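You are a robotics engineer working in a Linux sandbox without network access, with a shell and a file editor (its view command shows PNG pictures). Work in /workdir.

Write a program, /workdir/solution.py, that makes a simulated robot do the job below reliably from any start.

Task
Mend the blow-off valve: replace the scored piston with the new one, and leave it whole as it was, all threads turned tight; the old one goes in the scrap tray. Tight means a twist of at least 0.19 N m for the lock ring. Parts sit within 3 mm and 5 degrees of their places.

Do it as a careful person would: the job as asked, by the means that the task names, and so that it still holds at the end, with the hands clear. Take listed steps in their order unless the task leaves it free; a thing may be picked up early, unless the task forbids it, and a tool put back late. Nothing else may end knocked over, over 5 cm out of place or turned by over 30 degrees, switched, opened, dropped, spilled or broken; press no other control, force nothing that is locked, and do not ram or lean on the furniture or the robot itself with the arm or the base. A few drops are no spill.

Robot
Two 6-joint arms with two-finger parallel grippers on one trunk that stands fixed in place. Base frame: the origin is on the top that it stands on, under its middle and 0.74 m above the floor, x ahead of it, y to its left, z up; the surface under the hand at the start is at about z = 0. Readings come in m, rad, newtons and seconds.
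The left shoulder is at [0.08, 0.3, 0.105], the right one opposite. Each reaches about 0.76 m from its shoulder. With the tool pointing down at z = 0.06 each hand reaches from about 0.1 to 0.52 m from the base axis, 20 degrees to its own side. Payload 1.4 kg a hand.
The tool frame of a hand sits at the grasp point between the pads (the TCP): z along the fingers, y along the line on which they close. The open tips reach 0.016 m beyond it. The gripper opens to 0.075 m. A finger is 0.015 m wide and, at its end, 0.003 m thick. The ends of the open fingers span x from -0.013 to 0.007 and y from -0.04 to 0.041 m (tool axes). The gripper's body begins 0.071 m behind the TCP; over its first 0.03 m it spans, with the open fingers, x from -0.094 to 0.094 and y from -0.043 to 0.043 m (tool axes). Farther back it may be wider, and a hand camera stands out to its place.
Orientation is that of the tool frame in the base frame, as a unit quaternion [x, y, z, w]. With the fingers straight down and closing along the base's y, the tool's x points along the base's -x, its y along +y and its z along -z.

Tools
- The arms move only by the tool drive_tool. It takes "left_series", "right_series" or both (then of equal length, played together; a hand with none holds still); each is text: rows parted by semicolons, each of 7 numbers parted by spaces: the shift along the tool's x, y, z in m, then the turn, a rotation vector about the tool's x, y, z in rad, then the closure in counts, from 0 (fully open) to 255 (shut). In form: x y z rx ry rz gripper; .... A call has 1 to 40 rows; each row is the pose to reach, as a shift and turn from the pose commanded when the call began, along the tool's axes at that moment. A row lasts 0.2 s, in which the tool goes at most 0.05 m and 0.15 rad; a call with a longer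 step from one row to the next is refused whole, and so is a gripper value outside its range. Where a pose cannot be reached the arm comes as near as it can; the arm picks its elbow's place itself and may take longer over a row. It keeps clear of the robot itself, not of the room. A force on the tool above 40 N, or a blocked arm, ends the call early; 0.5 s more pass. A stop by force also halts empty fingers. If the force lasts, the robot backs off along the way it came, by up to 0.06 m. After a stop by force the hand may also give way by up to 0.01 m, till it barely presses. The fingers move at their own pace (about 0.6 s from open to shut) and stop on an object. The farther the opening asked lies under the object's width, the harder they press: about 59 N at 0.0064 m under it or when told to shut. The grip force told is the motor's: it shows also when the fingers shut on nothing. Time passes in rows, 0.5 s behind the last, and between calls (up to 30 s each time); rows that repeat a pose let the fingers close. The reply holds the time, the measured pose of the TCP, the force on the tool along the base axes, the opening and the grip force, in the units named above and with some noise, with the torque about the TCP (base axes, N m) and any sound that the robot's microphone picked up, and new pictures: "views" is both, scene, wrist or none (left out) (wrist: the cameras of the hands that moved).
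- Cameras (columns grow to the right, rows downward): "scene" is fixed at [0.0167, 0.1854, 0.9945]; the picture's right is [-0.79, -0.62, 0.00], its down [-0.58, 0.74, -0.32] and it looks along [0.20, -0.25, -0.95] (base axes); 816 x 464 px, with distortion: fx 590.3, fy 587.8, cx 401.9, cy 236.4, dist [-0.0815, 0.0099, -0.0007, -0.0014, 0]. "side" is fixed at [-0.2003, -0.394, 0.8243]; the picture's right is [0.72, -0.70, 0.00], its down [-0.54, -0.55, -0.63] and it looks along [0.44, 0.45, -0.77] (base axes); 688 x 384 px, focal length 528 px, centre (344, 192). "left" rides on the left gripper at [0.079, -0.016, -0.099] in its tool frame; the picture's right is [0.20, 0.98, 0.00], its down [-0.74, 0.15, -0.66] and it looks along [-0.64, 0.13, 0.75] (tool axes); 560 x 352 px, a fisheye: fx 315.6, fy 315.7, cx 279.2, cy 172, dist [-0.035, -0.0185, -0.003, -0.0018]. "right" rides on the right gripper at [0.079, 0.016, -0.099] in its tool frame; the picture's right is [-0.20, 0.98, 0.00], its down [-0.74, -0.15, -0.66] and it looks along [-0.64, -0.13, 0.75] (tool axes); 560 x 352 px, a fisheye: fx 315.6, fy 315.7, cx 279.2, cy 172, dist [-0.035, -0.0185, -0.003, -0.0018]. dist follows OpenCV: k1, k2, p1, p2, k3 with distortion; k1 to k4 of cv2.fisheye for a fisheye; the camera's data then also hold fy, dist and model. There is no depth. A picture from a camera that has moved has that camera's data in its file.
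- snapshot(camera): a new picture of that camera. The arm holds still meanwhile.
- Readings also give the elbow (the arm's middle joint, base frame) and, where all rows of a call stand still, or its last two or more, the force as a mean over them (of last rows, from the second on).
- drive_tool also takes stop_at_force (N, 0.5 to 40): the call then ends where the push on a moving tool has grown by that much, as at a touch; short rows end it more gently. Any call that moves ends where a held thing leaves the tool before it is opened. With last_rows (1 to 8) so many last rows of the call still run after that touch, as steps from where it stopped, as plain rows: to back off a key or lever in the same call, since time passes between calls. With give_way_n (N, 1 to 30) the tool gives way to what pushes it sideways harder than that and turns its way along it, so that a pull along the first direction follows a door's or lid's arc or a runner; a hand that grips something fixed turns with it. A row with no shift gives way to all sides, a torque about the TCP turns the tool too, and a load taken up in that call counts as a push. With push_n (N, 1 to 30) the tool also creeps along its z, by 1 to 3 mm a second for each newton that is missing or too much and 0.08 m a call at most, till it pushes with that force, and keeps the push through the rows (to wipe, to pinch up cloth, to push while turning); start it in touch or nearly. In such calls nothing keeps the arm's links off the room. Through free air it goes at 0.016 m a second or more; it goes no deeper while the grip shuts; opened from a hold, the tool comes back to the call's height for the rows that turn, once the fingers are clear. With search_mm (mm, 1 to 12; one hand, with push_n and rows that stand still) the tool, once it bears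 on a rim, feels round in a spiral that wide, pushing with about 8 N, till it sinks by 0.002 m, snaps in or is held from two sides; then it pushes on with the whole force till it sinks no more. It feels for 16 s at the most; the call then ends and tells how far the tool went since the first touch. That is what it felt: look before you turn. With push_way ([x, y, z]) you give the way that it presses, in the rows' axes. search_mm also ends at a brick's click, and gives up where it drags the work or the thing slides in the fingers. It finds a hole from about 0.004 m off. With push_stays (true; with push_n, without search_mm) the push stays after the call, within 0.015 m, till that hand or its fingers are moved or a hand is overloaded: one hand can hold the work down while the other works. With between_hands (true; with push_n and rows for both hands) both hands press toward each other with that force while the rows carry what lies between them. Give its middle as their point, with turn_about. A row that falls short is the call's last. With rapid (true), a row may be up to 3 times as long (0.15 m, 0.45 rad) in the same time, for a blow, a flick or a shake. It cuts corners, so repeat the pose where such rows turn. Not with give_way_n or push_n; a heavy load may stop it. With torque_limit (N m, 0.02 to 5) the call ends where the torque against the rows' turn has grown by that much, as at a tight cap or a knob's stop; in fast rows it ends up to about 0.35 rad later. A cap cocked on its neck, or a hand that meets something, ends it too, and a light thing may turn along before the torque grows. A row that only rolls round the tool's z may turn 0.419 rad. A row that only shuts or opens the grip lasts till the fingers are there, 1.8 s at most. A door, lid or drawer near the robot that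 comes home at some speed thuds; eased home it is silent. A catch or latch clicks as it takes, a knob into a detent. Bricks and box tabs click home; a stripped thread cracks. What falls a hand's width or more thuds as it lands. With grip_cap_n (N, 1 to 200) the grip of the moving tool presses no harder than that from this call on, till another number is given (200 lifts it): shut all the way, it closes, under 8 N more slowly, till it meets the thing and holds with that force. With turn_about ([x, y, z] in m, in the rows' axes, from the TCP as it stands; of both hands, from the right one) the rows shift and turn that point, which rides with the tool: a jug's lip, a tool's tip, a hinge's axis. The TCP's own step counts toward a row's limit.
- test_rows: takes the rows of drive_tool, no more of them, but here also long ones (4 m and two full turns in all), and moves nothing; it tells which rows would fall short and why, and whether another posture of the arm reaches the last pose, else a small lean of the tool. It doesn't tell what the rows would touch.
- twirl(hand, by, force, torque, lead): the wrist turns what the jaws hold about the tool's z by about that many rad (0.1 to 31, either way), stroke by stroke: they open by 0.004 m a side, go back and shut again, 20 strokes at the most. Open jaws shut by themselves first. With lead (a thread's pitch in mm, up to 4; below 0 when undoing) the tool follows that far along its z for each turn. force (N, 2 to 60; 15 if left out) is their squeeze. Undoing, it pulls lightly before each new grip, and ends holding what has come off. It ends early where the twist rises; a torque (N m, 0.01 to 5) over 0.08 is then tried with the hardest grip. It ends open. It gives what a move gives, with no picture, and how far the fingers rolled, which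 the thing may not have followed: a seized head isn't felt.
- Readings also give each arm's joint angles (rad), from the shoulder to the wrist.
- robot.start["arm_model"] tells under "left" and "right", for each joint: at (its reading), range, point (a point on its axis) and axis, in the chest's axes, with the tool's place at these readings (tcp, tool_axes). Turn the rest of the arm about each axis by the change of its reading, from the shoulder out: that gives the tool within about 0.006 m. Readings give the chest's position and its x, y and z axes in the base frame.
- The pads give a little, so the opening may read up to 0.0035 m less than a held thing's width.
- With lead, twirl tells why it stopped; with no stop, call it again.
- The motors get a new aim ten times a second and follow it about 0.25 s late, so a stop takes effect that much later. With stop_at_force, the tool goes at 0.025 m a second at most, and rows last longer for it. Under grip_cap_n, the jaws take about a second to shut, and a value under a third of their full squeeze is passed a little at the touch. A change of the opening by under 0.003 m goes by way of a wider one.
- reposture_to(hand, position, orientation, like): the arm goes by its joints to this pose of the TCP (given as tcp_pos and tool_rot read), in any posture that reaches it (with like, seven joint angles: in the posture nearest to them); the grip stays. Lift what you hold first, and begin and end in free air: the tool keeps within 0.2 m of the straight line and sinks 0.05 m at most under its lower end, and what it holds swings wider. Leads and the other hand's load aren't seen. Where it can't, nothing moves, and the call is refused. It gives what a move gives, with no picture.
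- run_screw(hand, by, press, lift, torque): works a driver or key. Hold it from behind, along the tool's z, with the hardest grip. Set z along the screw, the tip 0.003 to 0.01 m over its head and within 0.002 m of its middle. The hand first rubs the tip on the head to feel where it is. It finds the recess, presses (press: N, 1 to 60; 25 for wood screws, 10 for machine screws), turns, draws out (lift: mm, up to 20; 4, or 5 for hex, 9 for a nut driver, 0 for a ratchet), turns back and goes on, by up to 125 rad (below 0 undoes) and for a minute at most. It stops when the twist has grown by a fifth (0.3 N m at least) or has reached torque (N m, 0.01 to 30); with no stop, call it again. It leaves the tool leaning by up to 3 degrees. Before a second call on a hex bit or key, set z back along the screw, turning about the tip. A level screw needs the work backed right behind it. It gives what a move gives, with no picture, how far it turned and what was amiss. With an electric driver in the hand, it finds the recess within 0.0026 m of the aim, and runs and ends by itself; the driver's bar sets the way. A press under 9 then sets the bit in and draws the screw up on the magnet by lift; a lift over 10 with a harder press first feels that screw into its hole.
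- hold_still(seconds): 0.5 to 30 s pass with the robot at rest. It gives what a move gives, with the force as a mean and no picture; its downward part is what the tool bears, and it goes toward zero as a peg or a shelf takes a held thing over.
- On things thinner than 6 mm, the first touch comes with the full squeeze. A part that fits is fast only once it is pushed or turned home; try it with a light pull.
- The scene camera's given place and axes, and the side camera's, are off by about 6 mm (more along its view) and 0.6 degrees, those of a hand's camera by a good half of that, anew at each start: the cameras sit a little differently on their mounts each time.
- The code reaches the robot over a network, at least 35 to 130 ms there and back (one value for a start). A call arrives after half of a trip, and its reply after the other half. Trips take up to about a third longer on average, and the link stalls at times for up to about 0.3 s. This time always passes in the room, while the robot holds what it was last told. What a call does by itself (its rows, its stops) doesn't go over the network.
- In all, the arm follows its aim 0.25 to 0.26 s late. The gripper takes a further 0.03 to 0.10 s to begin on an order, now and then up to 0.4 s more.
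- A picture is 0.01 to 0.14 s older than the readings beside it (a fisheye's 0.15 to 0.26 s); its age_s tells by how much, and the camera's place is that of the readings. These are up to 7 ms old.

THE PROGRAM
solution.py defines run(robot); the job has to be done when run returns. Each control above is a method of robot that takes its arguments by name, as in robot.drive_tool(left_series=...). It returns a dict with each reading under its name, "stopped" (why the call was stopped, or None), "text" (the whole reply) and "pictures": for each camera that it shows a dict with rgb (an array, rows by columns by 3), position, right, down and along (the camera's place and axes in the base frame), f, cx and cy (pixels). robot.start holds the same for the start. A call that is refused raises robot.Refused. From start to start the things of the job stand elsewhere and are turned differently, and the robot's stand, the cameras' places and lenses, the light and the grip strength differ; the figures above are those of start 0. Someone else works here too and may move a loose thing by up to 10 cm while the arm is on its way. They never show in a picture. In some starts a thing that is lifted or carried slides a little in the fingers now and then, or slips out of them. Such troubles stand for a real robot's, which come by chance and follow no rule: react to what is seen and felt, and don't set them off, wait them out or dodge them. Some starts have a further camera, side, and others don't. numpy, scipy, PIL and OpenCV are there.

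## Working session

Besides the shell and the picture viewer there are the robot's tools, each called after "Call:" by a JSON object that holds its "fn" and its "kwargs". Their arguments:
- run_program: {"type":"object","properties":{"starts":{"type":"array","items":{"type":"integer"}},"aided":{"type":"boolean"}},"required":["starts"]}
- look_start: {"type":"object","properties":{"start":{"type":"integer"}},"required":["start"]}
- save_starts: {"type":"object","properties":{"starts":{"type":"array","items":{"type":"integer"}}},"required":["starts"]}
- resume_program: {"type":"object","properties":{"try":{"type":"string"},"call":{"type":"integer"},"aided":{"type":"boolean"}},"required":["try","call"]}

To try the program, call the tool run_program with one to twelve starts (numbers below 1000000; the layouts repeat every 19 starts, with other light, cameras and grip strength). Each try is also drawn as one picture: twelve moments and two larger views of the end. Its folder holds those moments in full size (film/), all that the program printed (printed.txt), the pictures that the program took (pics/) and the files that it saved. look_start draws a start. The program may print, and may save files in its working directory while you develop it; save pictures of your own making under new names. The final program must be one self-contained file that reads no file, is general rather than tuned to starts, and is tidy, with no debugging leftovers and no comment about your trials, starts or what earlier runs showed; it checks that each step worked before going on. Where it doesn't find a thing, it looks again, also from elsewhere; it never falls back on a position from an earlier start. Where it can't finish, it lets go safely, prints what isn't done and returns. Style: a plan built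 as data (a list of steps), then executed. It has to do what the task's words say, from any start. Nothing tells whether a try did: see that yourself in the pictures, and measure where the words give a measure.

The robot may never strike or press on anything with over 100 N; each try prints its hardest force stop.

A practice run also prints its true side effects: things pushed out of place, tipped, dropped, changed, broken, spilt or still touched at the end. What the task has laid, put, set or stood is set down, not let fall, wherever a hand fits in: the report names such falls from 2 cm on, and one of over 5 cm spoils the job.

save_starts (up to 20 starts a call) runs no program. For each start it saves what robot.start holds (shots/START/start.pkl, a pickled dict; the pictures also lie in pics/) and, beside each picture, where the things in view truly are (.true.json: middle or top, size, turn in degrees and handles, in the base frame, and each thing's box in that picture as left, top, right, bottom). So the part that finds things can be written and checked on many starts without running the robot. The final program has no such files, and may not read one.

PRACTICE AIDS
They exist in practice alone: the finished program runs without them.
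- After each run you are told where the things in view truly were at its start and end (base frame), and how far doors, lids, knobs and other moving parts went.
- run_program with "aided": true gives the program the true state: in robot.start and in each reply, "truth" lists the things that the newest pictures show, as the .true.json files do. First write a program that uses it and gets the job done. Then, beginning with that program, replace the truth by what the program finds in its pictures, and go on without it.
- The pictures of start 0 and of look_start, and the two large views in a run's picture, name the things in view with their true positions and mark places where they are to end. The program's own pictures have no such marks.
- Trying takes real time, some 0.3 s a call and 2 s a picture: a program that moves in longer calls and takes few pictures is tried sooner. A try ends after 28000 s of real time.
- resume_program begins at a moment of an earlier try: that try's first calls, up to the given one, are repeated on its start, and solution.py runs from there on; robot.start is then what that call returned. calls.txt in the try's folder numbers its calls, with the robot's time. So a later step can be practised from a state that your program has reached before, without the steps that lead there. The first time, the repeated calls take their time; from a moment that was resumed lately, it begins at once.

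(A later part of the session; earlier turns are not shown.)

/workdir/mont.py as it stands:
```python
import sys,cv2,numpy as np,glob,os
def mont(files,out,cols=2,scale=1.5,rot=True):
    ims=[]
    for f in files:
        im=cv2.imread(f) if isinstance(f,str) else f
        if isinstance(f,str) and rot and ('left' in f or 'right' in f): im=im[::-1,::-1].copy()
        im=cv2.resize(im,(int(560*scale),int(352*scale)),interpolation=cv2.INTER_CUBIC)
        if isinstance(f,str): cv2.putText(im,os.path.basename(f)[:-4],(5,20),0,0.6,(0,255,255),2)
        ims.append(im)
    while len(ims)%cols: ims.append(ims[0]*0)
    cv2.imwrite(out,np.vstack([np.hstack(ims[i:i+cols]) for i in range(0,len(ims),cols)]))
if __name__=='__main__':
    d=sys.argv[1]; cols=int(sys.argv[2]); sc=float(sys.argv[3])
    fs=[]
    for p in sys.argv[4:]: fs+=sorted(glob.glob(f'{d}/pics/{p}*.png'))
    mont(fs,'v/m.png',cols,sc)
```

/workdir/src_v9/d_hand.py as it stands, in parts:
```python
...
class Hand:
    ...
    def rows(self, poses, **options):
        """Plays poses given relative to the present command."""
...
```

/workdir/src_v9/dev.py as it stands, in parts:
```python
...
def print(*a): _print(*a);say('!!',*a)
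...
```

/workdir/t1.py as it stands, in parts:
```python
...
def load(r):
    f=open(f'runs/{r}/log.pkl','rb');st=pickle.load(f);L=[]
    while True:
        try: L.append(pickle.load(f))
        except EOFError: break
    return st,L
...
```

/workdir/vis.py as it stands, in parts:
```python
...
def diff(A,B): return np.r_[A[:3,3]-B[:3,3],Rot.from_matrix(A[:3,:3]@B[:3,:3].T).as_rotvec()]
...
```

View /workdir/v/m1.png

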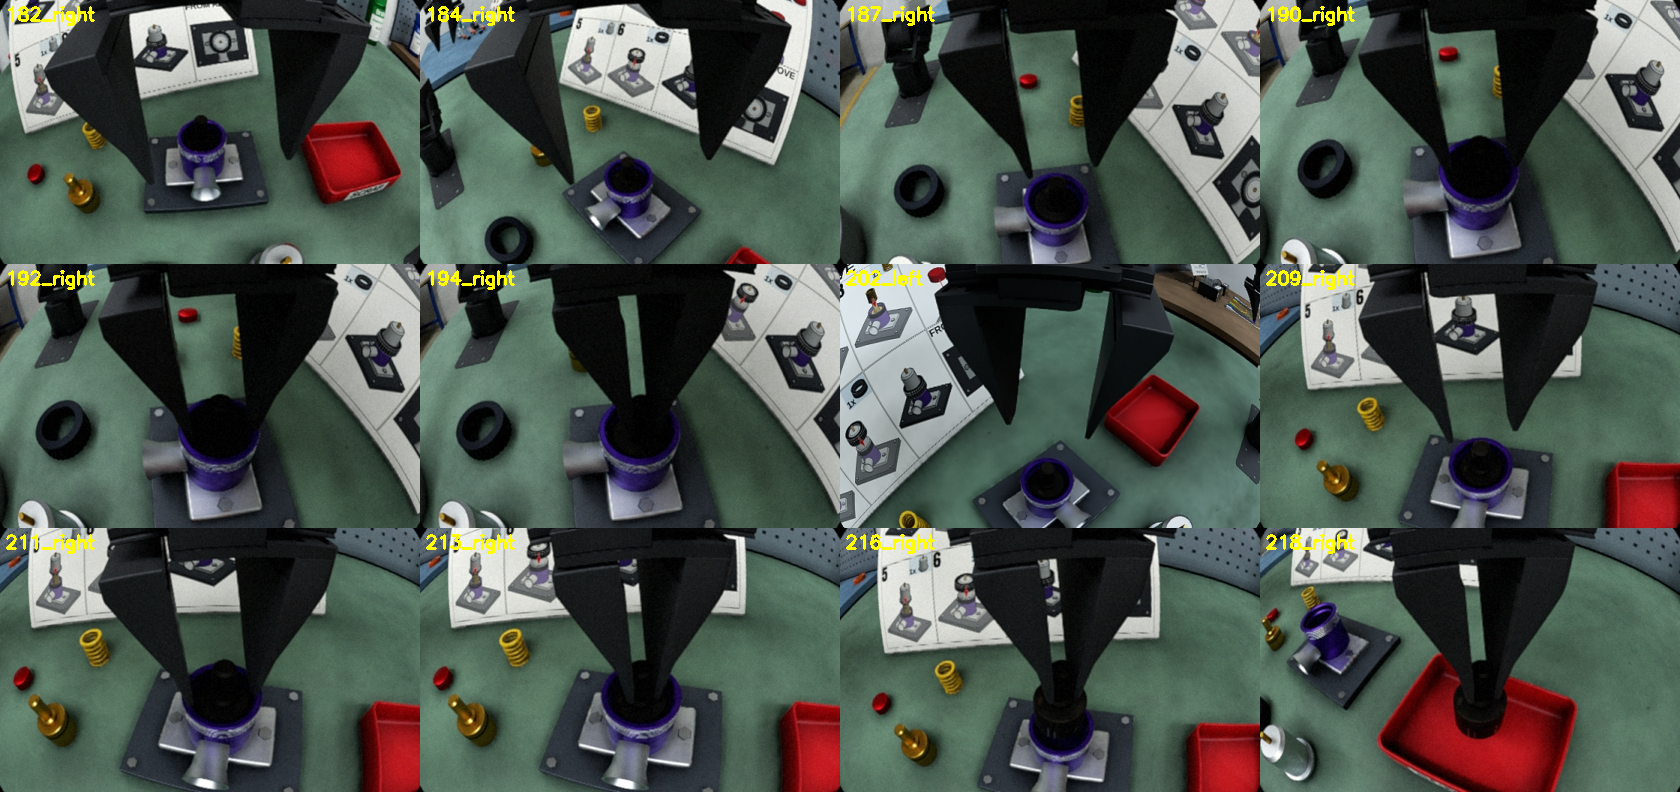

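```bash
cd /workdir && python3 - <<'E'
import glob,os,cv2,numpy as np
from mont import mont
def pics(s): return [f for f in sorted(glob.glob(f'runs/034_start{s}/pics/*.png'))]
def rng(s,lo,hi): return [f for f in pics(s) if lo<=int(os.path.basename(f)[:3])<=hi]
mont(rng(3010,174,204),'v/m1.png',5,0.62)
for s in (3002,3011): print(s,' '.join(os.path.basename(f)[:-4].replace('_left','l').replace('_right','r') for f in pics(s)))
E
```

```text
3002 000l 000r 000_scene 000_side 007_scene 008_scene 009_scene 010_scene 014r 015r 017r 020r 024r 026r 029r 039r 049r 059r 069r 079r 089r 094r 096r 099r 107r 110r 112r 115r 117r 119r 122r 129r 133r 135r 137r 139r 142r 149r 153r 155r 157r 159r 161r 164r 171r 176r 178r 180r 182r 186r 192r 198l 199l 201l 204l 207l 210l 212l 214l 216l 220l 222l 225l 227l 229l 235l 239l 246r 249r 251r 254r 257r 259r 261r 263r 267r 271r 274r 276r 278r 281r 283r 285r 290r 293r 295_scene 296_scene 299r 302r 304r 306r 310r 312r 314r 317r 321r 324r 327r 330r 332r 335r 337r 339r 344r 348r 352r 355r 357r 373r 388r 404r 420r 435r 451r 466r
3011 000l 000r 000_scene 000_side 007_scene 008_scene 009_scene 010_scene 014r 015r 018r 021r 023r 027r 029r 040r 050r 060r 070r 080r 090r 092r 094r 099r 102r 104r 111r 115r 117r 119r 121r 124r 126r 129r 133r 136r 139r 141r 143r 146r 148r 156r 159r 161r 164r 166r 168r 176r 179r 181r 184r 186r 188r 196r 199r 201r 204r 206r 208r 214r 220l 221l 223l 226l 228l 231l 234l 237l 239l 243l 245l 247l 249l 251l 253l 256l 261l 265l 271r 274r 277r 279r 283r 285r 287r 289r 292r 296r 299r 304r 307r 312r 314r 316r 320r 322r 324r 328r 331r 334r 336r 338r 342r 344r 346r 348r 351r 355r 358r 361r 363r 366r 369r 371r 373r 375r 377r 379r 384r 389r 392r 394r 396r 412r 427r 443r 458r 474r 490r 507r
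```

View /workdir/v/m1.png

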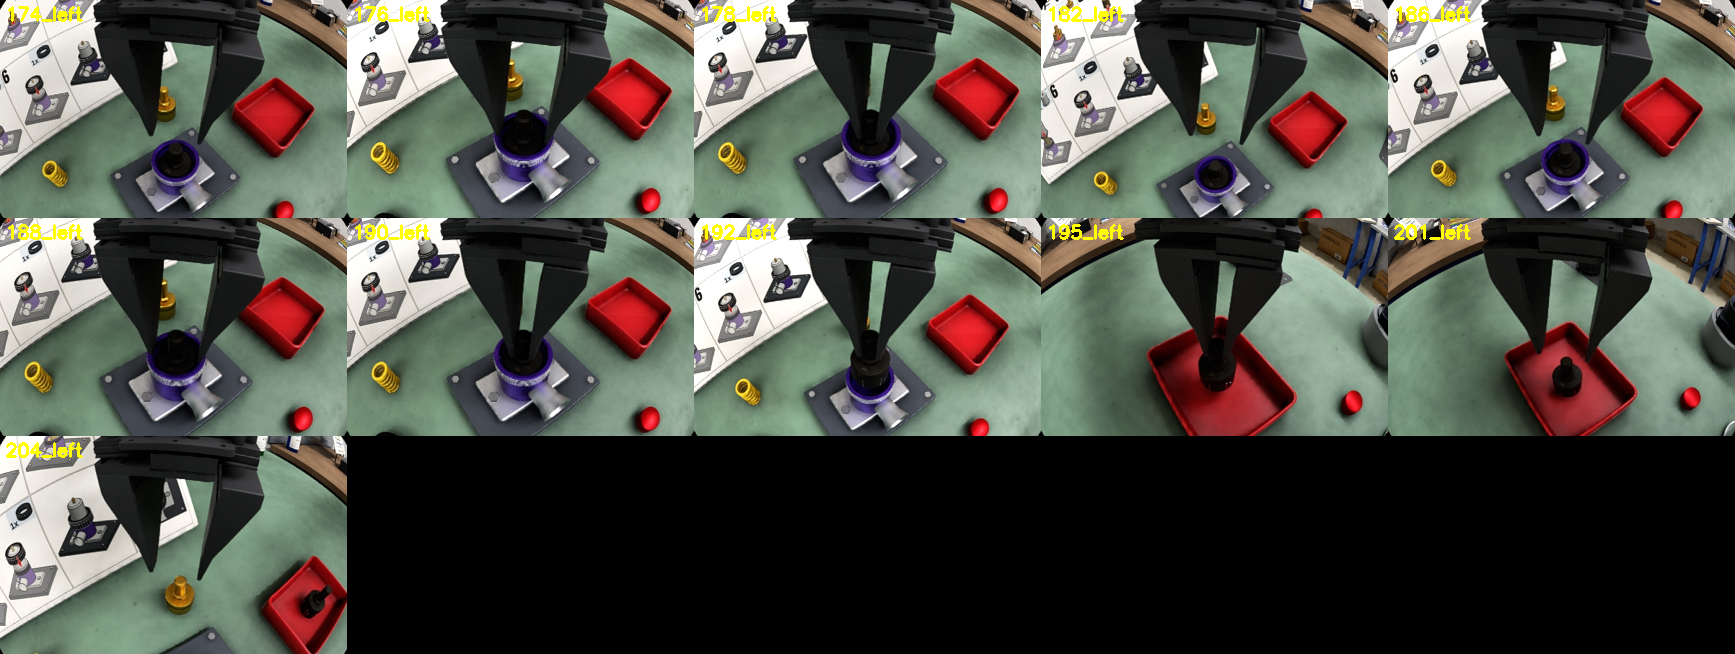

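```bash
cd /workdir && cat > inner.py <<'E'
"""For each run: the last wrist picture in which the yellow spring shows near the purple body, cropped."""
import sys,glob,os,cv2,numpy as np
out=[]
for d in sorted(glob.glob(f'runs/{sys.argv[1]}_start*')):
    best=None
    for f in sorted(glob.glob(d+'/pics/*.png'))[::-1]:
        if 'left' not in f and 'right' not in f: continue
        im=cv2.imread(f)[::-1,::-1].copy(); h=cv2.cvtColor(im,cv2.COLOR_BGR2HSV).astype(int)
        H,S,V=h[...,0],h[...,1],h[...,2]
        roi=np.zeros(H.shape,bool); roi[170:,235:325]=1
        ye=((H>18)&(H<34)&(S>150)&(V>70)&roi).sum(); pu=((H>115)&(H<140)&(S>110)&(V>25)&roi).sum(); re=(((H<8)|(H>172))&(S>170)&(V>50)&roi).sum()
        if ye>150 and pu>250 and re>250: best=(f,im); break
    if best is None: print(d,'none'); continue
    c=cv2.resize(best[1][130:352,170:390],None,fx=1.3,fy=1.3,interpolation=cv2.INTER_CUBIC)
    cv2.putText(c,d[-5:].strip('t')+' '+os.path.basename(best[0])[:3],(3,18),0,0.6,(0,255,255),2); out.append(c)
while len(out)%6: out.append(out[0]*0)
cv2.imwrite('v/m.png',np.vstack([np.hstack(out[i:i+6]) for i in range(0,len(out),6)]))
E
python3 inner.py 034; python3 - <<'E'
import glob,os
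from mont import mont
def rng(s,lo,hi): return [f for f in sorted(glob.glob(f'runs/034_start{s}/pics/*.png')) if lo<=int(os.path.basename(f)[:3])<=hi]
mont(rng(3002,290,302)+rng(3011,117,136),'v/m1.png',5,0.62)
E
```

```text
(no output)
```

View /workdir/v/m.png

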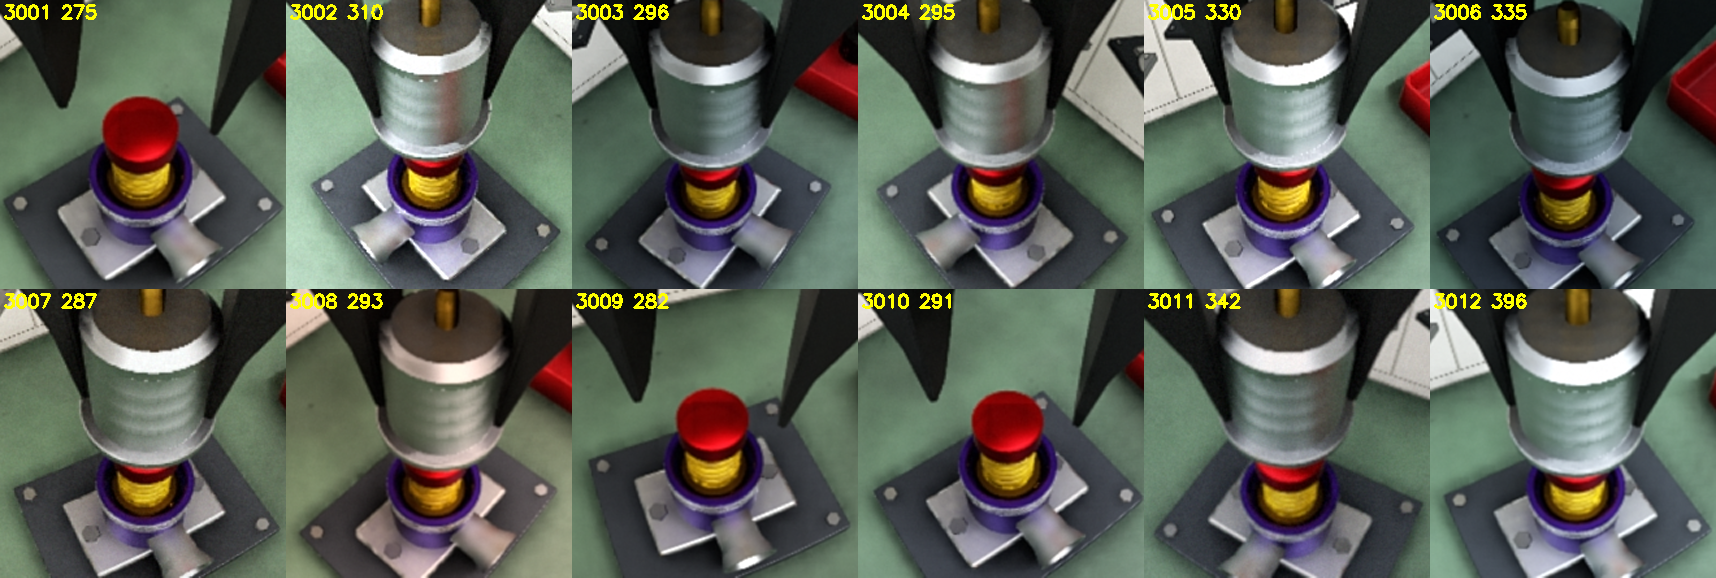

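View /workdir/v/m1.png

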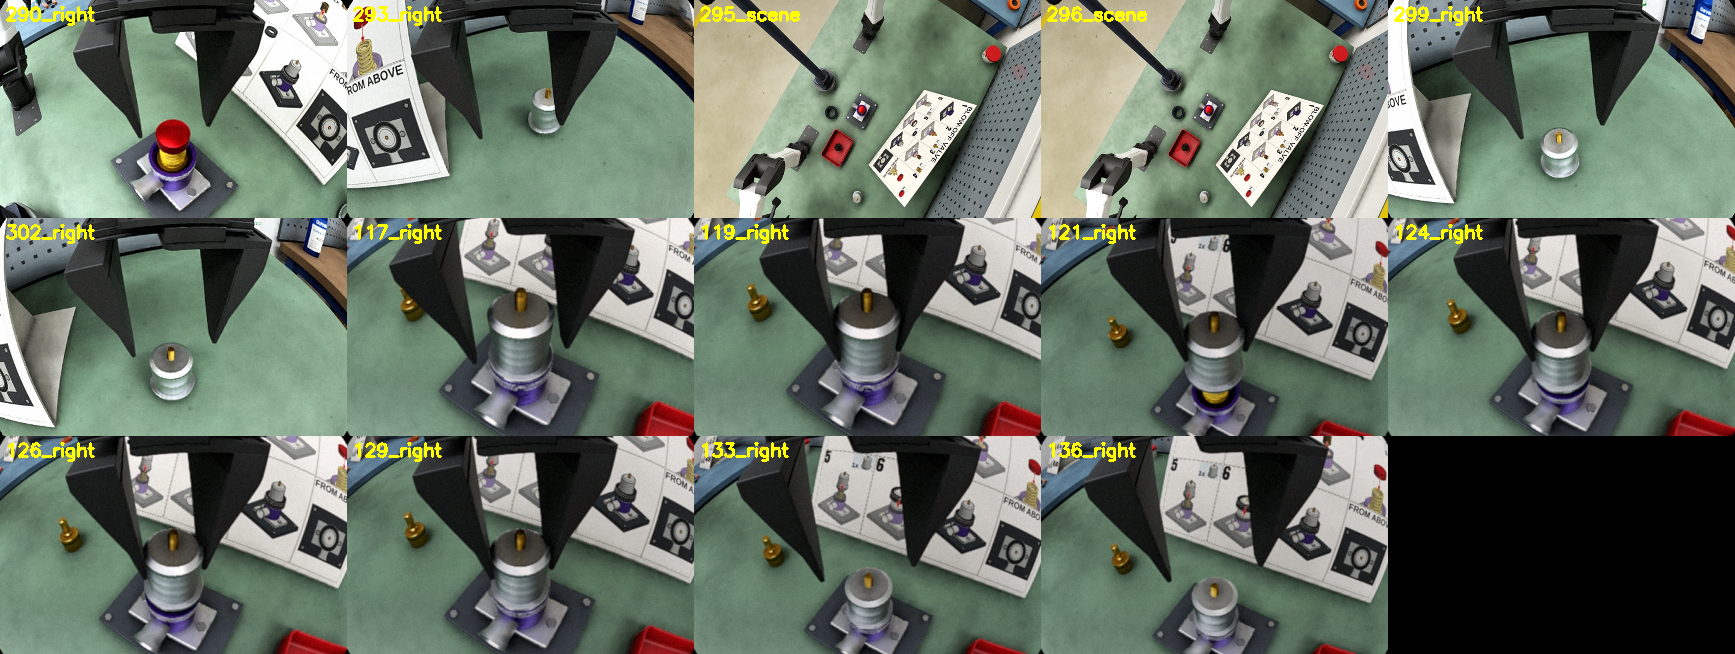

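Call:
{"fn": "run_program", "kwargs": {"starts": [3013,3014,3015,3016,3017,3018,3019,3020,3021,3022,3023,3024]}}

```text
start 3013: the program ran to its end; ended at 716 s after 451 calls; force stops 0; side effects: none; picture: runs/035_start3013/film.png
truly, at the start (base frame, m): new piston middle [0.12, 0.151, 0.027], turned -87.0 degrees; valve dome middle [0.315, 0.08, 0.088], turned -90.0 degrees; lock ring middle [0.315, 0.08, 0.062], turned -90.0 degrees; scrap top [0.3, -0.11, 0.004], turned -90.0 degrees; leaflet middle [0.556, 0.156, 0.133], turned -94.0 degrees; scrap tray middle [0.3, -0.11, 0.015], turned -90.0 degrees; aerosol can middle [0.73, -0.48, 0.098], turned -76.0 degrees
truly, at the end (base frame, m): new piston middle [0.315, 0.08, 0.057], turned -77.0 degrees; valve dome middle [0.315, 0.08, 0.088], turned -89.0 degrees; lock ring middle [0.315, 0.08, 0.062], turned -133.0 degrees; scored piston middle [0.3, -0.107, 0.031], turned -6.0 degrees; scrap top [0.3, -0.11, 0.004], turned -90.0 degrees
put_on (spring seat): the spring seat is not where it should be
The lock ring is home, at a twist of 0.76 N m as read.
The valve is whole again with the new piston; the scored one is in the scrap tray.

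start 3014: the program ran to its end; ended at 751 s after 446 calls; force stops 0; side effects: none; picture: runs/035_start3014/film.png
truly, at the start (base frame, m): new piston middle [0.401, 0.213, 0.027], turned 136.0 degrees; valve dome middle [0.315, 0.03, 0.088], turned -90.0 degrees; lock ring middle [0.315, 0.03, 0.062], turned -90.0 degrees; scrap top [0.3, -0.16, 0.004], turned -90.0 degrees; scrap tray middle [0.3, -0.16, 0.015], turned -90.0 degrees; leaflet middle [0.573, 0.096, 0.133], turned -85.0 degrees; aerosol can middle [0.73, -0.53, 0.098], turned -76.0 degrees; sealed tub middle [0.73, 0.58, 0.025], turned -104.0 degrees
truly, at the end (base frame, m): new piston middle [0.315, 0.03, 0.057], turned 103.0 degrees; valve dome middle [0.315, 0.031, 0.088], turned -92.0 degrees; lock ring middle [0.315, 0.03, 0.062], turned -138.0 degrees; scored piston middle [0.301, -0.158, 0.031], turned 179.0 degrees; scrap top [0.3, -0.16, 0.004], turned -90.0 degrees; scrap tray middle [0.3, -0.16, 0.015], turned -90.0 degrees
put_on (dome): the dome is not where it should be
The lock ring is home, at a twist of 0.62 N m as read.
The valve is whole again with the new piston; the scored one is in the scrap tray.

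start 3015: the program ran to its end; ended at 695 s after 424 calls; force stops 0; side effects: none; picture: runs/035_start3015/film.png
truly, at the start (base frame, m): new piston middle [0.102, -0.018, 0.027], turned -1.0 degrees; valve dome middle [0.215, 0.08, 0.088], turned -90.0 degrees; lock ring middle [0.215, 0.08, 0.062], turned -90.0 degrees; scrap top [0.2, -0.11, 0.004], turned -90.0 degrees; leaflet middle [0.469, 0.131, 0.133], turned -76.0 degrees; scrap tray middle [0.2, -0.11, 0.015], turned -90.0 degrees; aerosol can middle [0.63, -0.48, 0.098], turned -76.0 degrees
truly, at the end (base frame, m): new piston middle [0.215, 0.08, 0.057], turned 9.0 degrees; valve dome middle [0.215, 0.081, 0.088], turned -89.0 degrees; lock ring middle [0.215, 0.08, 0.062], turned -132.0 degrees; scored piston middle [0.201, -0.109, 0.031], turned -54.0 degrees; scrap top [0.2, -0.11, 0.004], turned -90.0 degrees
The lock ring is home, at a twist of 0.64 N m as read.
The valve is whole again with the new piston; the scored one is in the scrap tray.

start 3016: the program ran to its end; ended at 720 s after 438 calls; force stops 0; side effects: none; picture: runs/035_start3016/film.png
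truly, at the start (base frame, m): new piston middle [0.182, 0.112, 0.027], turned -13.0 degrees; valve dome middle [0.265, -0.02, 0.088], turned -90.0 degrees; lock ring middle [0.265, -0.02, 0.062], turned -90.0 degrees; scrap top [0.25, -0.21, 0.004], turned -90.0 degrees; leaflet middle [0.498, -0.154, 0.133], turned -80.0 degrees; scrap tray middle [0.25, -0.21, 0.015], turned -90.0 degrees; sealed tub middle [0.68, 0.53, 0.025], turned -104.0 degrees; aerosol can middle [0.68, -0.58, 0.098], turned -76.0 degrees
truly, at the end (base frame, m): new piston middle [0.265, -0.02, 0.057], turned -102.0 degrees; valve dome middle [0.265, -0.02, 0.088], turned -90.0 degrees; lock ring middle [0.265, -0.02, 0.062], turned -136.0 degrees; scored piston middle [0.25, -0.207, 0.031], turned -118.0 degrees; scrap top [0.25, -0.21, 0.004], turned -90.0 degrees; scrap tray middle [0.25, -0.21, 0.015], turned -90.0 degrees
put_on (spring seat): the spring seat is not where it should be
The lock ring is home, at a twist of 0.78 N m as read.
The valve is whole again with the new piston; the scored one is in the scrap tray.

start 3017: the program ran to its end; ended at 667 s after 425 calls; force stops 0; side effects: none; picture: runs/035_start3017/film.png
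truly, at the start (base frame, m): new piston middle [0.158, 0.195, 0.027], turned 27.0 degrees; valve dome middle [0.215, 0.08, 0.088], turned -90.0 degrees; lock ring middle [0.215, 0.08, 0.062], turned -90.0 degrees; scrap top [0.2, -0.11, 0.004], turned -90.0 degrees; leaflet middle [0.477, 0.054, 0.133], turned -106.0 degrees; scrap tray middle [0.2, -0.11, 0.015], turned -90.0 degrees; aerosol can middle [0.63, -0.48, 0.098], turned -76.0 degrees; sealed tub middle [0.63, 0.63, 0.025], turned -104.0 degrees
truly, at the end (base frame, m): new piston middle [0.215, 0.08, 0.057], turned -16.0 degrees; valve dome middle [0.215, 0.081, 0.088], turned -90.0 degrees; lock ring middle [0.215, 0.08, 0.062], turned -133.0 degrees; scored piston middle [0.204, -0.106, 0.031], turned -72.0 degrees; scrap top [0.2, -0.11, 0.004], turned -90.0 degrees; scrap tray middle [0.2, -0.11, 0.015], turned -90.0 degrees
The lock ring is home, at a twist of 0.62 N m as read.
The valve is whole again with the new piston; the scored one is in the scrap tray.

start 3018: the program ran to its end; ended at 747 s after 437 calls; force stops 0; side effects: none; picture: runs/035_start3018/film.png
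truly, at the start (base frame, m): new piston middle [0.333, 0.179, 0.027], turned -119.0 degrees; valve dome middle [0.315, -0.07, 0.088], turned -90.0 degrees; lock ring middle [0.315, -0.07, 0.062], turned -90.0 degrees; scrap top [0.3, -0.26, 0.004], turned -90.0 degrees; scrap tray middle [0.3, -0.26, 0.015], turned -90.0 degrees; leaflet middle [0.56, -0.151, 0.133], turned -101.0 degrees; sealed tub middle [0.73, 0.48, 0.025], turned -104.0 degrees
truly, at the end (base frame, m): new piston middle [0.315, -0.07, 0.057], turned 107.0 degrees; piston spring middle [0.315, -0.07, 0.072], turned -91.0 degrees; valve dome middle [0.315, -0.071, 0.088], turned -91.0 degrees; lock ring middle [0.315, -0.07, 0.062], turned -146.0 degrees; scored piston middle [0.303, -0.256, 0.031], turned -122.0 degrees; scrap top [0.3, -0.26, 0.004], turned -90.0 degrees; scrap tray middle [0.3, -0.26, 0.015], turned -90.0 degrees
The lock ring is home, at a twist of 0.86 N m as read.
The valve is whole again with the new piston; the scored one is in the scrap tray.

start 3019: the program ran to its end; ended at 729 s after 433 calls; force stops 0; side effects: none; picture: runs/035_start3019/film.png
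truly, at the start (base frame, m): new piston middle [0.22, 0.021, 0.027], turned -80.0 degrees; valve dome middle [0.315, 0.08, 0.088], turned -90.0 degrees; lock ring middle [0.315, 0.08, 0.062], turned -90.0 degrees; scrap top [0.3, -0.11, 0.004], turned -90.0 degrees; scrap tray middle [0.3, -0.11, 0.015], turned -90.0 degrees; leaflet middle [0.58, 0.058, 0.133], turned -93.0 degrees; aerosol can middle [0.73, -0.48, 0.098], turned -76.0 degrees
truly, at the end (base frame, m): new piston middle [0.315, 0.08, 0.057], turned -60.0 degrees; valve dome middle [0.315, 0.081, 0.088], turned -90.0 degrees; lock ring middle [0.315, 0.08, 0.062], turned 167.0 degrees; scored piston middle [0.302, -0.107, 0.031], turned -23.0 degrees; scrap top [0.3, -0.11, 0.004], turned -90.0 degrees
screw_on (lock ring): the lock ring is not where it should be
The lock ring is home, at a twist of 0.82 N m as read.
The valve is whole again with the new piston; the scored one is in the scrap tray.

start 3020: the program ran to its end; ended at 673 s after 413 calls; force stops 0; side effects: none; picture: runs/035_start3020/film.png
truly, at the start (base frame, m): new piston middle [0.261, 0.246, 0.027], turned 80.0 degrees; valve dome middle [0.215, 0.13, 0.088], turned -90.0 degrees; lock ring middle [0.215, 0.13, 0.062], turned -90.0 degrees; scrap top [0.2, -0.06, 0.004], turned -90.0 degrees; leaflet middle [0.461, 0.195, 0.133], turned -80.0 degrees; aerosol can middle [0.63, -0.43, 0.098], turned -76.0 degrees; scrap tray middle [0.2, -0.06, 0.015], turned -90.0 degrees
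truly, at the end (base frame, m): new piston middle [0.215, 0.13, 0.057], turned 48.0 degrees; valve dome middle [0.215, 0.131, 0.088], turned -91.0 degrees; lock ring middle [0.215, 0.13, 0.062], turned -148.0 degrees; scored piston middle [0.204, -0.058, 0.031], turned -111.0 degrees; scrap top [0.2, -0.06, 0.004], turned -90.0 degrees
The lock ring is home, at a twist of 0.62 N m as read.
The valve is whole again with the new piston; the scored one is in the scrap tray.

start 3021: the program ran to its end; ended at 744 s after 430 calls; force stops 0; side effects: none; picture: runs/035_start3021/film.png
truly, at the start (base frame, m): new piston middle [0.289, 0.124, 0.027], turned 101.0 degrees; valve dome middle [0.215, -0.02, 0.088], turned -90.0 degrees; lock ring middle [0.215, -0.02, 0.062], turned -90.0 degrees; scrap top [0.2, -0.21, 0.004], turned -90.0 degrees; scrap tray middle [0.2, -0.21, 0.015], turned -90.0 degrees; leaflet middle [0.487, -0.004, 0.133], turned -99.0 degrees; sealed tub middle [0.63, 0.53, 0.025], turned -104.0 degrees; aerosol can middle [0.63, -0.58, 0.098], turned -76.0 degrees
truly, at the end (base frame, m): new piston middle [0.215, -0.02, 0.057], turned 74.0 degrees; piston spring middle [0.215, -0.02, 0.072], turned -97.0 degrees; valve dome middle [0.215, -0.021, 0.088], turned -89.0 degrees; lock ring middle [0.215, -0.02, 0.062], turned -133.0 degrees; scored piston middle [0.202, -0.207, 0.031], turned -118.0 degrees; scrap top [0.2, -0.21, 0.004], turned -90.0 degrees; scrap tray middle [0.2, -0.21, 0.015], turned -90.0 degrees
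The lock ring is home, at a twist of 0.75 N m as read.
The valve is whole again with the new piston; the scored one is in the scrap tray.

start 3022: the program ran to its end; ended at 692 s after 416 calls; force stops 0; side effects: none; picture: runs/035_start3022/film.png
truly, at the start (base frame, m): new piston middle [0.161, 0.202, 0.027], turned 36.0 degrees; valve dome middle [0.165, 0.08, 0.088], turned -90.0 degrees; lock ring middle [0.165, 0.08, 0.062], turned -90.0 degrees; scrap top [0.15, -0.11, 0.004], turned -90.0 degrees; leaflet middle [0.405, 0.095, 0.133], turned -95.0 degrees; aerosol can middle [0.58, -0.48, 0.098], turned -76.0 degrees; scrap tray middle [0.15, -0.11, 0.015], turned -90.0 degrees; sealed tub middle [0.58, 0.63, 0.025], turned -104.0 degrees
truly, at the end (base frame, m): new piston middle [0.165, 0.08, 0.057], turned -19.0 degrees; valve dome middle [0.165, 0.08, 0.088], turned -90.0 degrees; lock ring middle [0.165, 0.08, 0.062], turned -5.0 degrees; scored piston middle [0.154, -0.108, 0.031], turned -69.0 degrees; scrap top [0.15, -0.11, 0.004], turned -90.0 degrees; scrap tray middle [0.15, -0.11, 0.015], turned -90.0 degrees; aerosol can middle [0.58, -0.48, 0.098], turned -76.0 degrees
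The lock ring is home, at a twist of 0.83 N m as read.
The valve is whole again with the new piston; the scored one is in the scrap tray.

start 3023: the program ran to its end; ended at 725 s after 419 calls; force stops 0; side effects: none; picture: runs/035_start3023/film.png
truly, at the start (base frame, m): new piston middle [0.199, 0.097, 0.027], turned -77.0 degrees; valve dome middle [0.215, -0.02, 0.088], turned -90.0 degrees; lock ring middle [0.215, -0.02, 0.062], turned -90.0 degrees; scrap top [0.2, -0.21, 0.004], turned -90.0 degrees; scrap tray middle [0.2, -0.21, 0.015], turned -90.0 degrees; leaflet middle [0.412, 0.019, 0.133], turned -89.0 degrees; sealed tub middle [0.63, 0.53, 0.025], turned -104.0 degrees; aerosol can middle [0.63, -0.58, 0.098], turned -76.0 degrees
truly, at the end (base frame, m): new piston middle [0.215, -0.02, 0.057], turned -86.0 degrees; valve dome middle [0.215, -0.02, 0.088], turned -90.0 degrees; lock ring middle [0.215, -0.02, 0.062], turned -129.0 degrees; scored piston middle [0.204, -0.208, 0.031], turned -118.0 degrees; scrap top [0.2, -0.21, 0.004], turned -90.0 degrees; scrap tray middle [0.2, -0.21, 0.015], turned -90.0 degrees
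The lock ring is home, at a twist of 0.63 N m as read.
The valve is whole again with the new piston; the scored one is in the scrap tray.

start 3024: the program ran to its end; ended at 724 s after 426 calls; force stops 0; side effects: none; picture: runs/035_start3024/film.png
truly, at the start (base frame, m): new piston middle [0.3, 0.238, 0.027], turned -85.0 degrees; valve dome middle [0.315, 0.03, 0.088], turned -90.0 degrees; lock ring middle [0.315, 0.03, 0.062], turned -90.0 degrees; scrap top [0.3, -0.16, 0.004], turned -90.0 degrees; scrap tray middle [0.3, -0.16, 0.015], turned -90.0 degrees; leaflet middle [0.529, 0.032, 0.133], turned -94.0 degrees; aerosol can middle [0.73, -0.53, 0.098], turned -76.0 degrees; sealed tub middle [0.73, 0.58, 0.025], turned -104.0 degrees
truly, at the end (base frame, m): new piston middle [0.315, 0.03, 0.057], turned -117.0 degrees; valve dome middle [0.315, 0.03, 0.088], turned -86.0 degrees; lock ring middle [0.315, 0.03, 0.062], turned -134.0 degrees; scored piston middle [0.299, -0.161, 0.031], turned 179.0 degrees; scrap top [0.3, -0.16, 0.004], turned -90.0 degrees; scrap tray middle [0.3, -0.16, 0.015], turned -90.0 degrees
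The lock ring is home, at a twist of 0.84 N m as read.
The valve is whole again with the new piston; the scored one is in the scrap tray.
```

```bash
cd /workdir && grep -n "PITCH\b" src/*.py | head; grep -n "^RING\|^DOME" src/*.py; cat src/dev.py | head -80; cat exp.py; ls runs | sed 's/_start.*//' | uniq -c | tr '\n' ' '
```

```text
src/c_parts.py:12:PITCH = 0.0015
src/f_job.py:449:        hand, gain = self.hand, PITCH * SWING / np.pi
src/f_job.py:477:            lift = max(0, lift - PITCH * SWING / np.pi)
src/c_parts.py:56:RING = Part("lock ring", "dark",
src/c_parts.py:60:DOME = Part("dome", "grey",
import pickle as _pk, sys as _sys, os as _os, time as _time, traceback as _tb, types as _types
np.set_printoptions(precision=1,suppress=True,linewidth=250)
_out=open('out.txt','w',buffering=1)
_J=[None];_t0=_time.time()
_print=print
def say(*a): _print(*a,file=_out)
def print(*a): _print(*a);say('!!',*a)
_NAMES={'lock ring':'lock ring','dome':'valve dome','spring seat':'spring seat','spring':'piston spring','scored piston':'scored piston','new piston':'new piston'}
class Rec:
    "logs every call"
    def __init__(s,robot): s._r=robot; s.start=robot.start; s.Refused=robot.Refused; s.n=0; s.f=open('log.pkl','wb'); _pk.dump({k:v for k,v in robot.start.items() if k!='pictures'},s.f)
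    def __getattr__(s,name):
        def f(**kw):
            s.n+=1
            r=getattr(s._r,name)(**kw); _pk.dump((s.n,name,kw,{k:v for k,v in r.items() if k!='pictures'},{c:{k:v for k,v in p.items() if k!='rgb'} for c,p in r.get('pictures',{}).items()}),s.f); s.f.flush()
            if r.get('stopped'): say('   #',s.n,name,'STOP',r['stopped'][:110 if 'as much as was asked' not in r['stopped'] else 60])
            x=[l for l in r['text'].split('\n') if not l.startswith(('left','right','chest','time_s','taken','stopped')) or 'out of reach' in l]
            if x and name!='test_rows': say('   #',s.n,name,'TEXT',x)
            return r
        return f
def _v0():
    b=_J[0].bench
    return np.zeros(3) if b.valve is None else b.valve[:3,3]
def show(h,tag=''):
    T=h.T;p=T[:3,3]-_v0();j=_J[0]
    say('#%d'%h.link.robot.n,tag,'t%.0f'%h.link.state['time_s'],h.name[0],p*1000,'tilt',T[:2,2]/DEG,'roll %.0f'%(wrap(yaw_of(T)-h.bearing(T[:3,3]))/DEG),'F',h.reading('wrist_force'),'Tz',h.reading('ft_torque')[2],'w %.1f'%(h.width*1000),h.reading('finger_force'),*(('part',((T@j.hold)[:3,3]-_v0())*1e3) if j.held else ()))
def _reg(): _sys.modules.setdefault(__name__,_types.ModuleType(__name__)).__dict__.update({k:v for k,v in globals().items() if isinstance(v,type)})
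_PARTS={k:v for k,v in globals().items() if isinstance(v,Part)}
class _P(_pk.Pickler):
    def persistent_id(s,o): return next((k for k,v in _PARTS.items() if v is o),None)
class _U(_pk.Unpickler):
    def persistent_load(s,k): return _PARTS[k]
def keep(job,step,tag=''):
    link=job.link;r=link.robot;link.robot=None;st=link.state;link.state={k:(v if k!='pictures' else dict.fromkeys(v)) for k,v in st.items()}
    _reg();_P(open('state_%d.pkl'%r.n,'wb')).dump((job,step));link.robot=r;link.state=st;say('kept',r.n,tag)
def restore(robot,run,n):
    _reg();job,step=_U(open(f'/workdir/runs/{run}/state_{n}.pkl','rb')).load();job.link.robot=Rec(robot);job.link.robot.n=n;_J[0]=job
    for h in job.hands:
        if not hasattr(h,'sag'): h.sag=np.zeros(6);h.chain.low[2]=BENT_ELBOW
    if not hasattr(job.bench,'strayed'): job.bench.strayed={}
    if not hasattr(job,'spots'): job.spots={}
    return job,step
def truth(L,name=None):
    d={t['name']:t for t in L.state.get('truth',[]) if 'centre' in t and not any(n in t['name'] for n in ('leaf','tub','aero'))}
    return d.get(_NAMES.get(name,name)) if name else d
def tr(L,*names):
    say('      truth',' | '.join('%s %s y%.0f t%.0f'%(k,(np.array(t['centre'])*1e3).round().astype(int),t['yaw'],t['tilt']) for k,t in truth(L).items() if not names or k in [_NAMES.get(n,n) for n in names]))
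def dump_view(view,link,tag,**more):
    d=dict(view.__dict__);d.pop('image');d.update(more);d['truth']=truth(link);_os.makedirs('views',exist_ok=True);_pk.dump(d,open('views/%04d_%s.pkl'%(link.robot.n,tag),'wb'))
K6=np.array([1e3,1e3,1e3,57.3,57.3,57.3])
def _wrap(owner,name,after=None,before=None):
    f=getattr(owner,name) if owner else globals()[name]
    def g(*a,**k):
        if before: before(*a,**k)
        r=f(*a,**k)
        if after: after(r,*a,**k)
        return r
    if owner: setattr(owner,name,g)
    else: globals()[name]=g
_last={}
def _fit(r,view,shape,expected,*a,**k):
    _last['fit']=r
    if not _last.get("quiet") and (view.fisheye or shape is not WHOLE) and not (len(a) and len(a[0]) and abs(a[0][4]-0.1)<1e-9 and a[0][0]==0.003):
        nm='valve' if shape is BODY or shape is WHOLE else next((p.name for p in _PARTS.values() if p.shape is shape),'?')
        say('      fit',nm,'%.2f'%r[1],gap(r[0],expected)*K6,'at',r[0][:3,3]*1e3 if nm!='valve' else '')
_wrap(None,'fit_shape',_fit)
_wrap(None,'coloured',lambda r,v,m,p,*a,**k:_last.get('quiet') or say('      colour',p.name,'%.2f %.2f'%r))
_wrap(None,'fit_resting',lambda r,v,p,*a,**k:_last.get('quiet') and r[1]>0.55 and say('         try %.2f merit %.0f tilt %.0f way %.0f'%(r[1],r[2],tilt_of(r[0])/DEG,top_way(r[0])/DEG)))
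_wrap(None,'find_part',lambda *a,**k:_last.update(quiet=0),lambda *a,**k:_last.update(quiet=1))
for _n in 'find_part','find_again': _wrap(None,_n,lambda r,v,p,*a,**k:(say('      found',p.name,None if r is None else (p.foot(r)*1e3,'tilt %.0f way %.0f'%(tilt_of(r)/DEG,top_way(r)/DEG))),tr(_J[0].link,p.name)))
_wrap(Job,'lift_of',lambda r,j,p,v:(say('      lift_of',p.name,r),tr(j.link,p.name)))
_wrap(Job,'check_hold',lambda r,j,v:say('      hold',j.hold[:3,3]*1e3,'lean %.1f'%(j.lean/DEG)))
def _look(r,h):
    j=_J[0];dump_view(r,h.link,h.name[0]+'_'+(j.held.name.replace(' ','') if j.held else ''),mount=h.mount,V=j.bench.valve,hold=j.hold if j.held else None,held=j.held.name if j.held else None,stack=[p.name for p in j.bench.stack],width=h.width,loose={p.name:T for p,T in j.bench.loose.items()})
    if j.held: tr(h.link,j.held.name)
_wrap(Hand,'look',_look)
_wrap(Link,'picture',lambda r,L,camera:dump_view(r,L,camera) if camera in('scene','side') else None)
_wrap(Hand,'rows',lambda r,h,poses,**k:show(h,'%d%s'%(len(poses),' '+str(k) if k else '')))
_wrap(Hand,'find_mount',lambda r,h:say('mount',r,h.mount[:3,3]*1e3))
_wrap(Job,'stance',lambda r,j,h,pt,*a,**k:say('      stance',h.name[0],pt*1e3,'r %.0f score %.2f roll %.1f lean %.2f'%(norm(pt[:2]-h.base[:2])*1e3,r.score,wrap(r.yaw-h.bearing(pt)),r.lean)))
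@guarded
def run(robot):
    play(fresh(robot))
      1 002       2 003       1 004       1 005       1 006       1 007       1 008       1 009       4 010       8 011       1 012      12 013       1 014       1 015      12 016       1 017      12 018       1 019       1 020      12 021      12 022      12 023       1 024      12 025       3 026       8 027      12 028      10 032       8 033      12 034      12 035 
```

```bash
cd /workdir && python3 inner.py 035; for s in 3003 3022 3019; do echo $s; ls runs/03[45]_start$s/pics | grep png | tail -24 | tr '\n' ' ' | sed 's/.png//g'; echo; done
```

```text
3003
300_left 303_left 307_left 311_left 314_left 316_left 318_left 321_left 323_left 325_left 327_left 330_left 335_left 339_left 342_left 344_left 346_left 362_left 378_left 394_left 409_left 425_left 441_left 456_left 
3022
302_left 305_left 309_left 312_left 316_left 318_left 320_left 323_left 325_left 327_left 329_left 331_left 333_left 339_left 343_left 346_left 348_left 364_left 380_left 395_left 411_left 427_left 442_left 458_left 
3019
313_left 316_left 318_scene 319_scene 331_left 334_left 336_left 338_left 341_left 344_left 347_left 349_left 354_left 358_left 362_left 364_left 366_left 381_left 397_left 413_left 429_left 444_left 460_left 474_left 
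```

View /workdir/v/m.png

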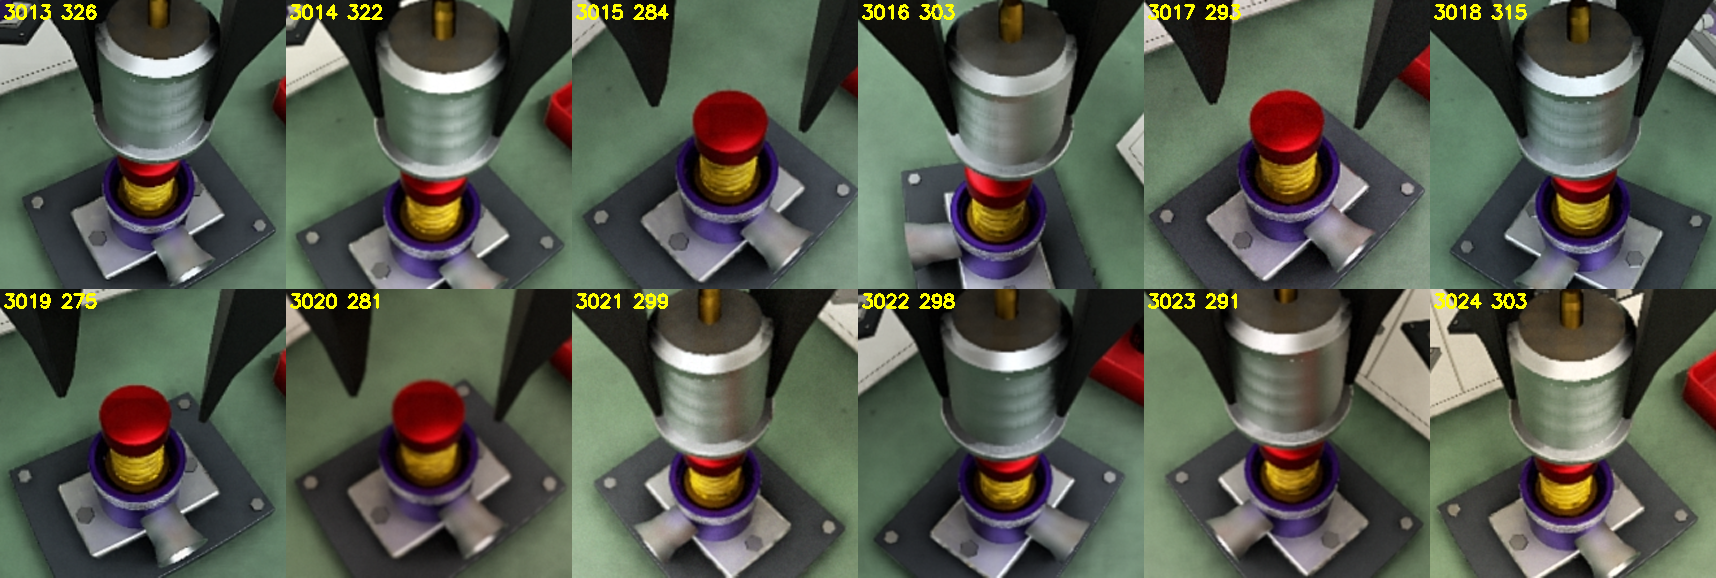

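```bash
cd /workdir && cat > ra.py <<'E'
import glob,pickle,numpy as np,sys,re
for d in sorted(glob.glob('runs/02[0158]_start*')+glob.glob('runs/03[23]_start*')):
    try: f=open(d+'/log.pkl','rb')
    except: continue
    pickle.load(f); rows=[]
    try:
        while True: rows.append(pickle.load(f))
    except Exception: pass
    seq=[]
    for n,name,kw,r,p in rows:
        t=[t for t in r.get('truth',[]) if t['name']=='lock ring' and 'centre' in t]
        if t and name=='snapshot' or t and p: seq.append((n,t[0]['centre'][2],t[0]['yaw']))
    # last tightening
    tail=[]
    for s in seq[::-1]:
        if not 0.060<s[1]<0.069: break
        tail.append(s)
    tail=tail[::-1]
    if len(tail)<6: continue
    y=np.array([s[2] for s in tail]); dy=(np.diff(y)-20)%-360+20
    tz=[max(r['left_ft_torque'][2],r['right_ft_torque'][2]) for n,name,kw,r,p in rows if name=='drive_tool' and tail[-2][0]<n<tail[-1][0]]
    print(d[5:],'on y%.0f z%.1f'%(y[0],tail[0][1]*1e3),'end y%.0f z%.1f'%(y[-1],tail[-1][1]*1e3),'total %.0f'%dy.sum(),'Tz',' '.join('%.2f'%t for t in tz[-9:-1]))
E
python3 ra.py 2>&1 | head -70
```

```text
020_start31 on y-20 z67.0 end y-20 z62.0 total -1080 Tz 0.07 0.15 0.19 0.37 0.42 0.49 0.85 0.08
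021_start57 on y-95 z67.0 end y-96 z62.0 total -1081 Tz 0.08 0.11 0.18 0.35 0.52 0.52 0.75 0.07
021_start58 on y-133 z67.0 end y-134 z62.0 total -1081 Tz 0.17 0.23 0.29 0.30 0.50 0.37 0.65 0.05
021_start59 on y-128 z67.0 end y-128 z62.0 total -1080 Tz 0.12 0.09 0.31 0.35 0.38 0.46 0.60 0.06
021_start60 on y-135 z67.0 end y-135 z62.0 total -1080 Tz 0.08 0.25 0.25 0.38 0.38 0.36 0.63 0.10
021_start61 on y-131 z67.0 end y-132 z62.0 total -1081 Tz 0.08 0.07 0.29 0.36 0.38 0.35 0.64 0.11
021_start62 on y-135 z67.0 end y-135 z62.0 total -1080 Tz 0.11 0.11 0.33 0.38 0.38 0.35 0.81 0.06
021_start63 on y-138 z67.0 end y-138 z62.0 total -1080 Tz 0.09 0.16 0.29 0.28 0.37 0.39 0.69 0.07
021_start64 on y-131 z67.0 end y-131 z62.0 total -1080 Tz 0.09 0.09 0.31 0.36 0.34 0.46 0.81 0.09
021_start65 on y-132 z67.0 end y-132 z62.0 total -1080 Tz 0.26 0.24 0.32 0.38 0.37 0.39 0.72 0.12
021_start66 on y-129 z67.0 end y-129 z62.0 total -1080 Tz 0.10 0.35 0.30 0.44 0.41 0.40 0.82 0.10
021_start67 on y-139 z67.0 end y-139 z62.0 total -1080 Tz 0.08 0.16 0.32 0.40 0.39 0.48 0.87 0.10
021_start68 on y-131 z67.0 end y-131 z62.0 total -1080 Tz 0.20 0.27 0.30 0.36 0.36 0.35 0.63 0.09
028_start2012 on y-11 z67.0 end y-12 z62.0 total -1081 Tz 0.08 0.27 0.26 0.30 0.44 0.41 0.65 0.06
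028_start2013 on y-138 z67.0 end y-138 z62.0 total -1080 Tz 0.34 0.39 0.43 0.47 0.51 0.51 0.72 0.08
028_start2014 on y-29 z67.0 end y-30 z62.0 total -1081 Tz 0.09 0.07 0.19 0.34 0.45 0.32 0.68 0.10
028_start2017 on y-56 z67.0 end y-56 z62.0 total -1080 Tz 0.07 0.08 0.31 0.33 0.43 0.38 0.61 0.12
028_start2019 on y46 z67.0 end y46 z62.0 total -1080 Tz 0.10 0.10 0.08 0.14 0.22 0.41 0.58 0.05
028_start2022 on y165 z67.0 end y169 z62.0 total -1076 Tz 0.29 0.31 0.35 0.43 0.48 0.55 0.57 0.09
032_start2011 on y-34 z67.0 end y-35 z62.0 total -1081 Tz 0.06 0.08 0.29 0.31 0.42 0.40 0.65 0.09
032_start2012 on y-110 z67.0 end y-111 z62.0 total -1081 Tz 0.07 0.01 0.07 0.18 0.42 0.47 0.57 0.04
032_start2014 on y-41 z67.0 end y-41 z62.0 total -1080 Tz 0.10 0.06 0.05 0.12 0.22 0.62 0.93 0.12
032_start2020 on y175 z67.0 end y175 z62.0 total -1080 Tz 0.11 0.33 0.38 0.40 0.52 0.39 0.78 0.07
032_start2023 on y136 z67.0 end y136 z62.0 total -1080 Tz 0.23 0.25 0.32 0.37 0.46 0.37 0.63 0.06
032_start2024 on y-30 z67.0 end y-31 z62.0 total -1081 Tz 0.05 0.25 0.28 0.33 0.39 0.38 0.73 0.09
033_start2015 on y164 z67.0 end y163 z62.0 total -1081 Tz 0.27 0.29 0.36 0.33 0.39 0.53 0.87 0.08
033_start2025 on y-117 z67.0 end y-116 z62.0 total -1079 Tz 0.14 0.12 0.30 0.34 0.42 0.35 0.81 0.13
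033_start2029 on y-163 z67.0 end y-163 z62.0 total -1080 Tz 0.08 0.09 0.34 0.41 0.38 0.43 0.69 0.07
033_start2030 on y170 z67.0 end y170 z62.0 total -1080 Tz 0.09 0.14 0.31 0.40 0.38 0.44 0.89 0.04
033_start2031 on y-132 z67.0 end y-132 z62.0 total -1080 Tz 0.09 0.06 0.06 0.07 0.21 0.41 0.62 0.09
```

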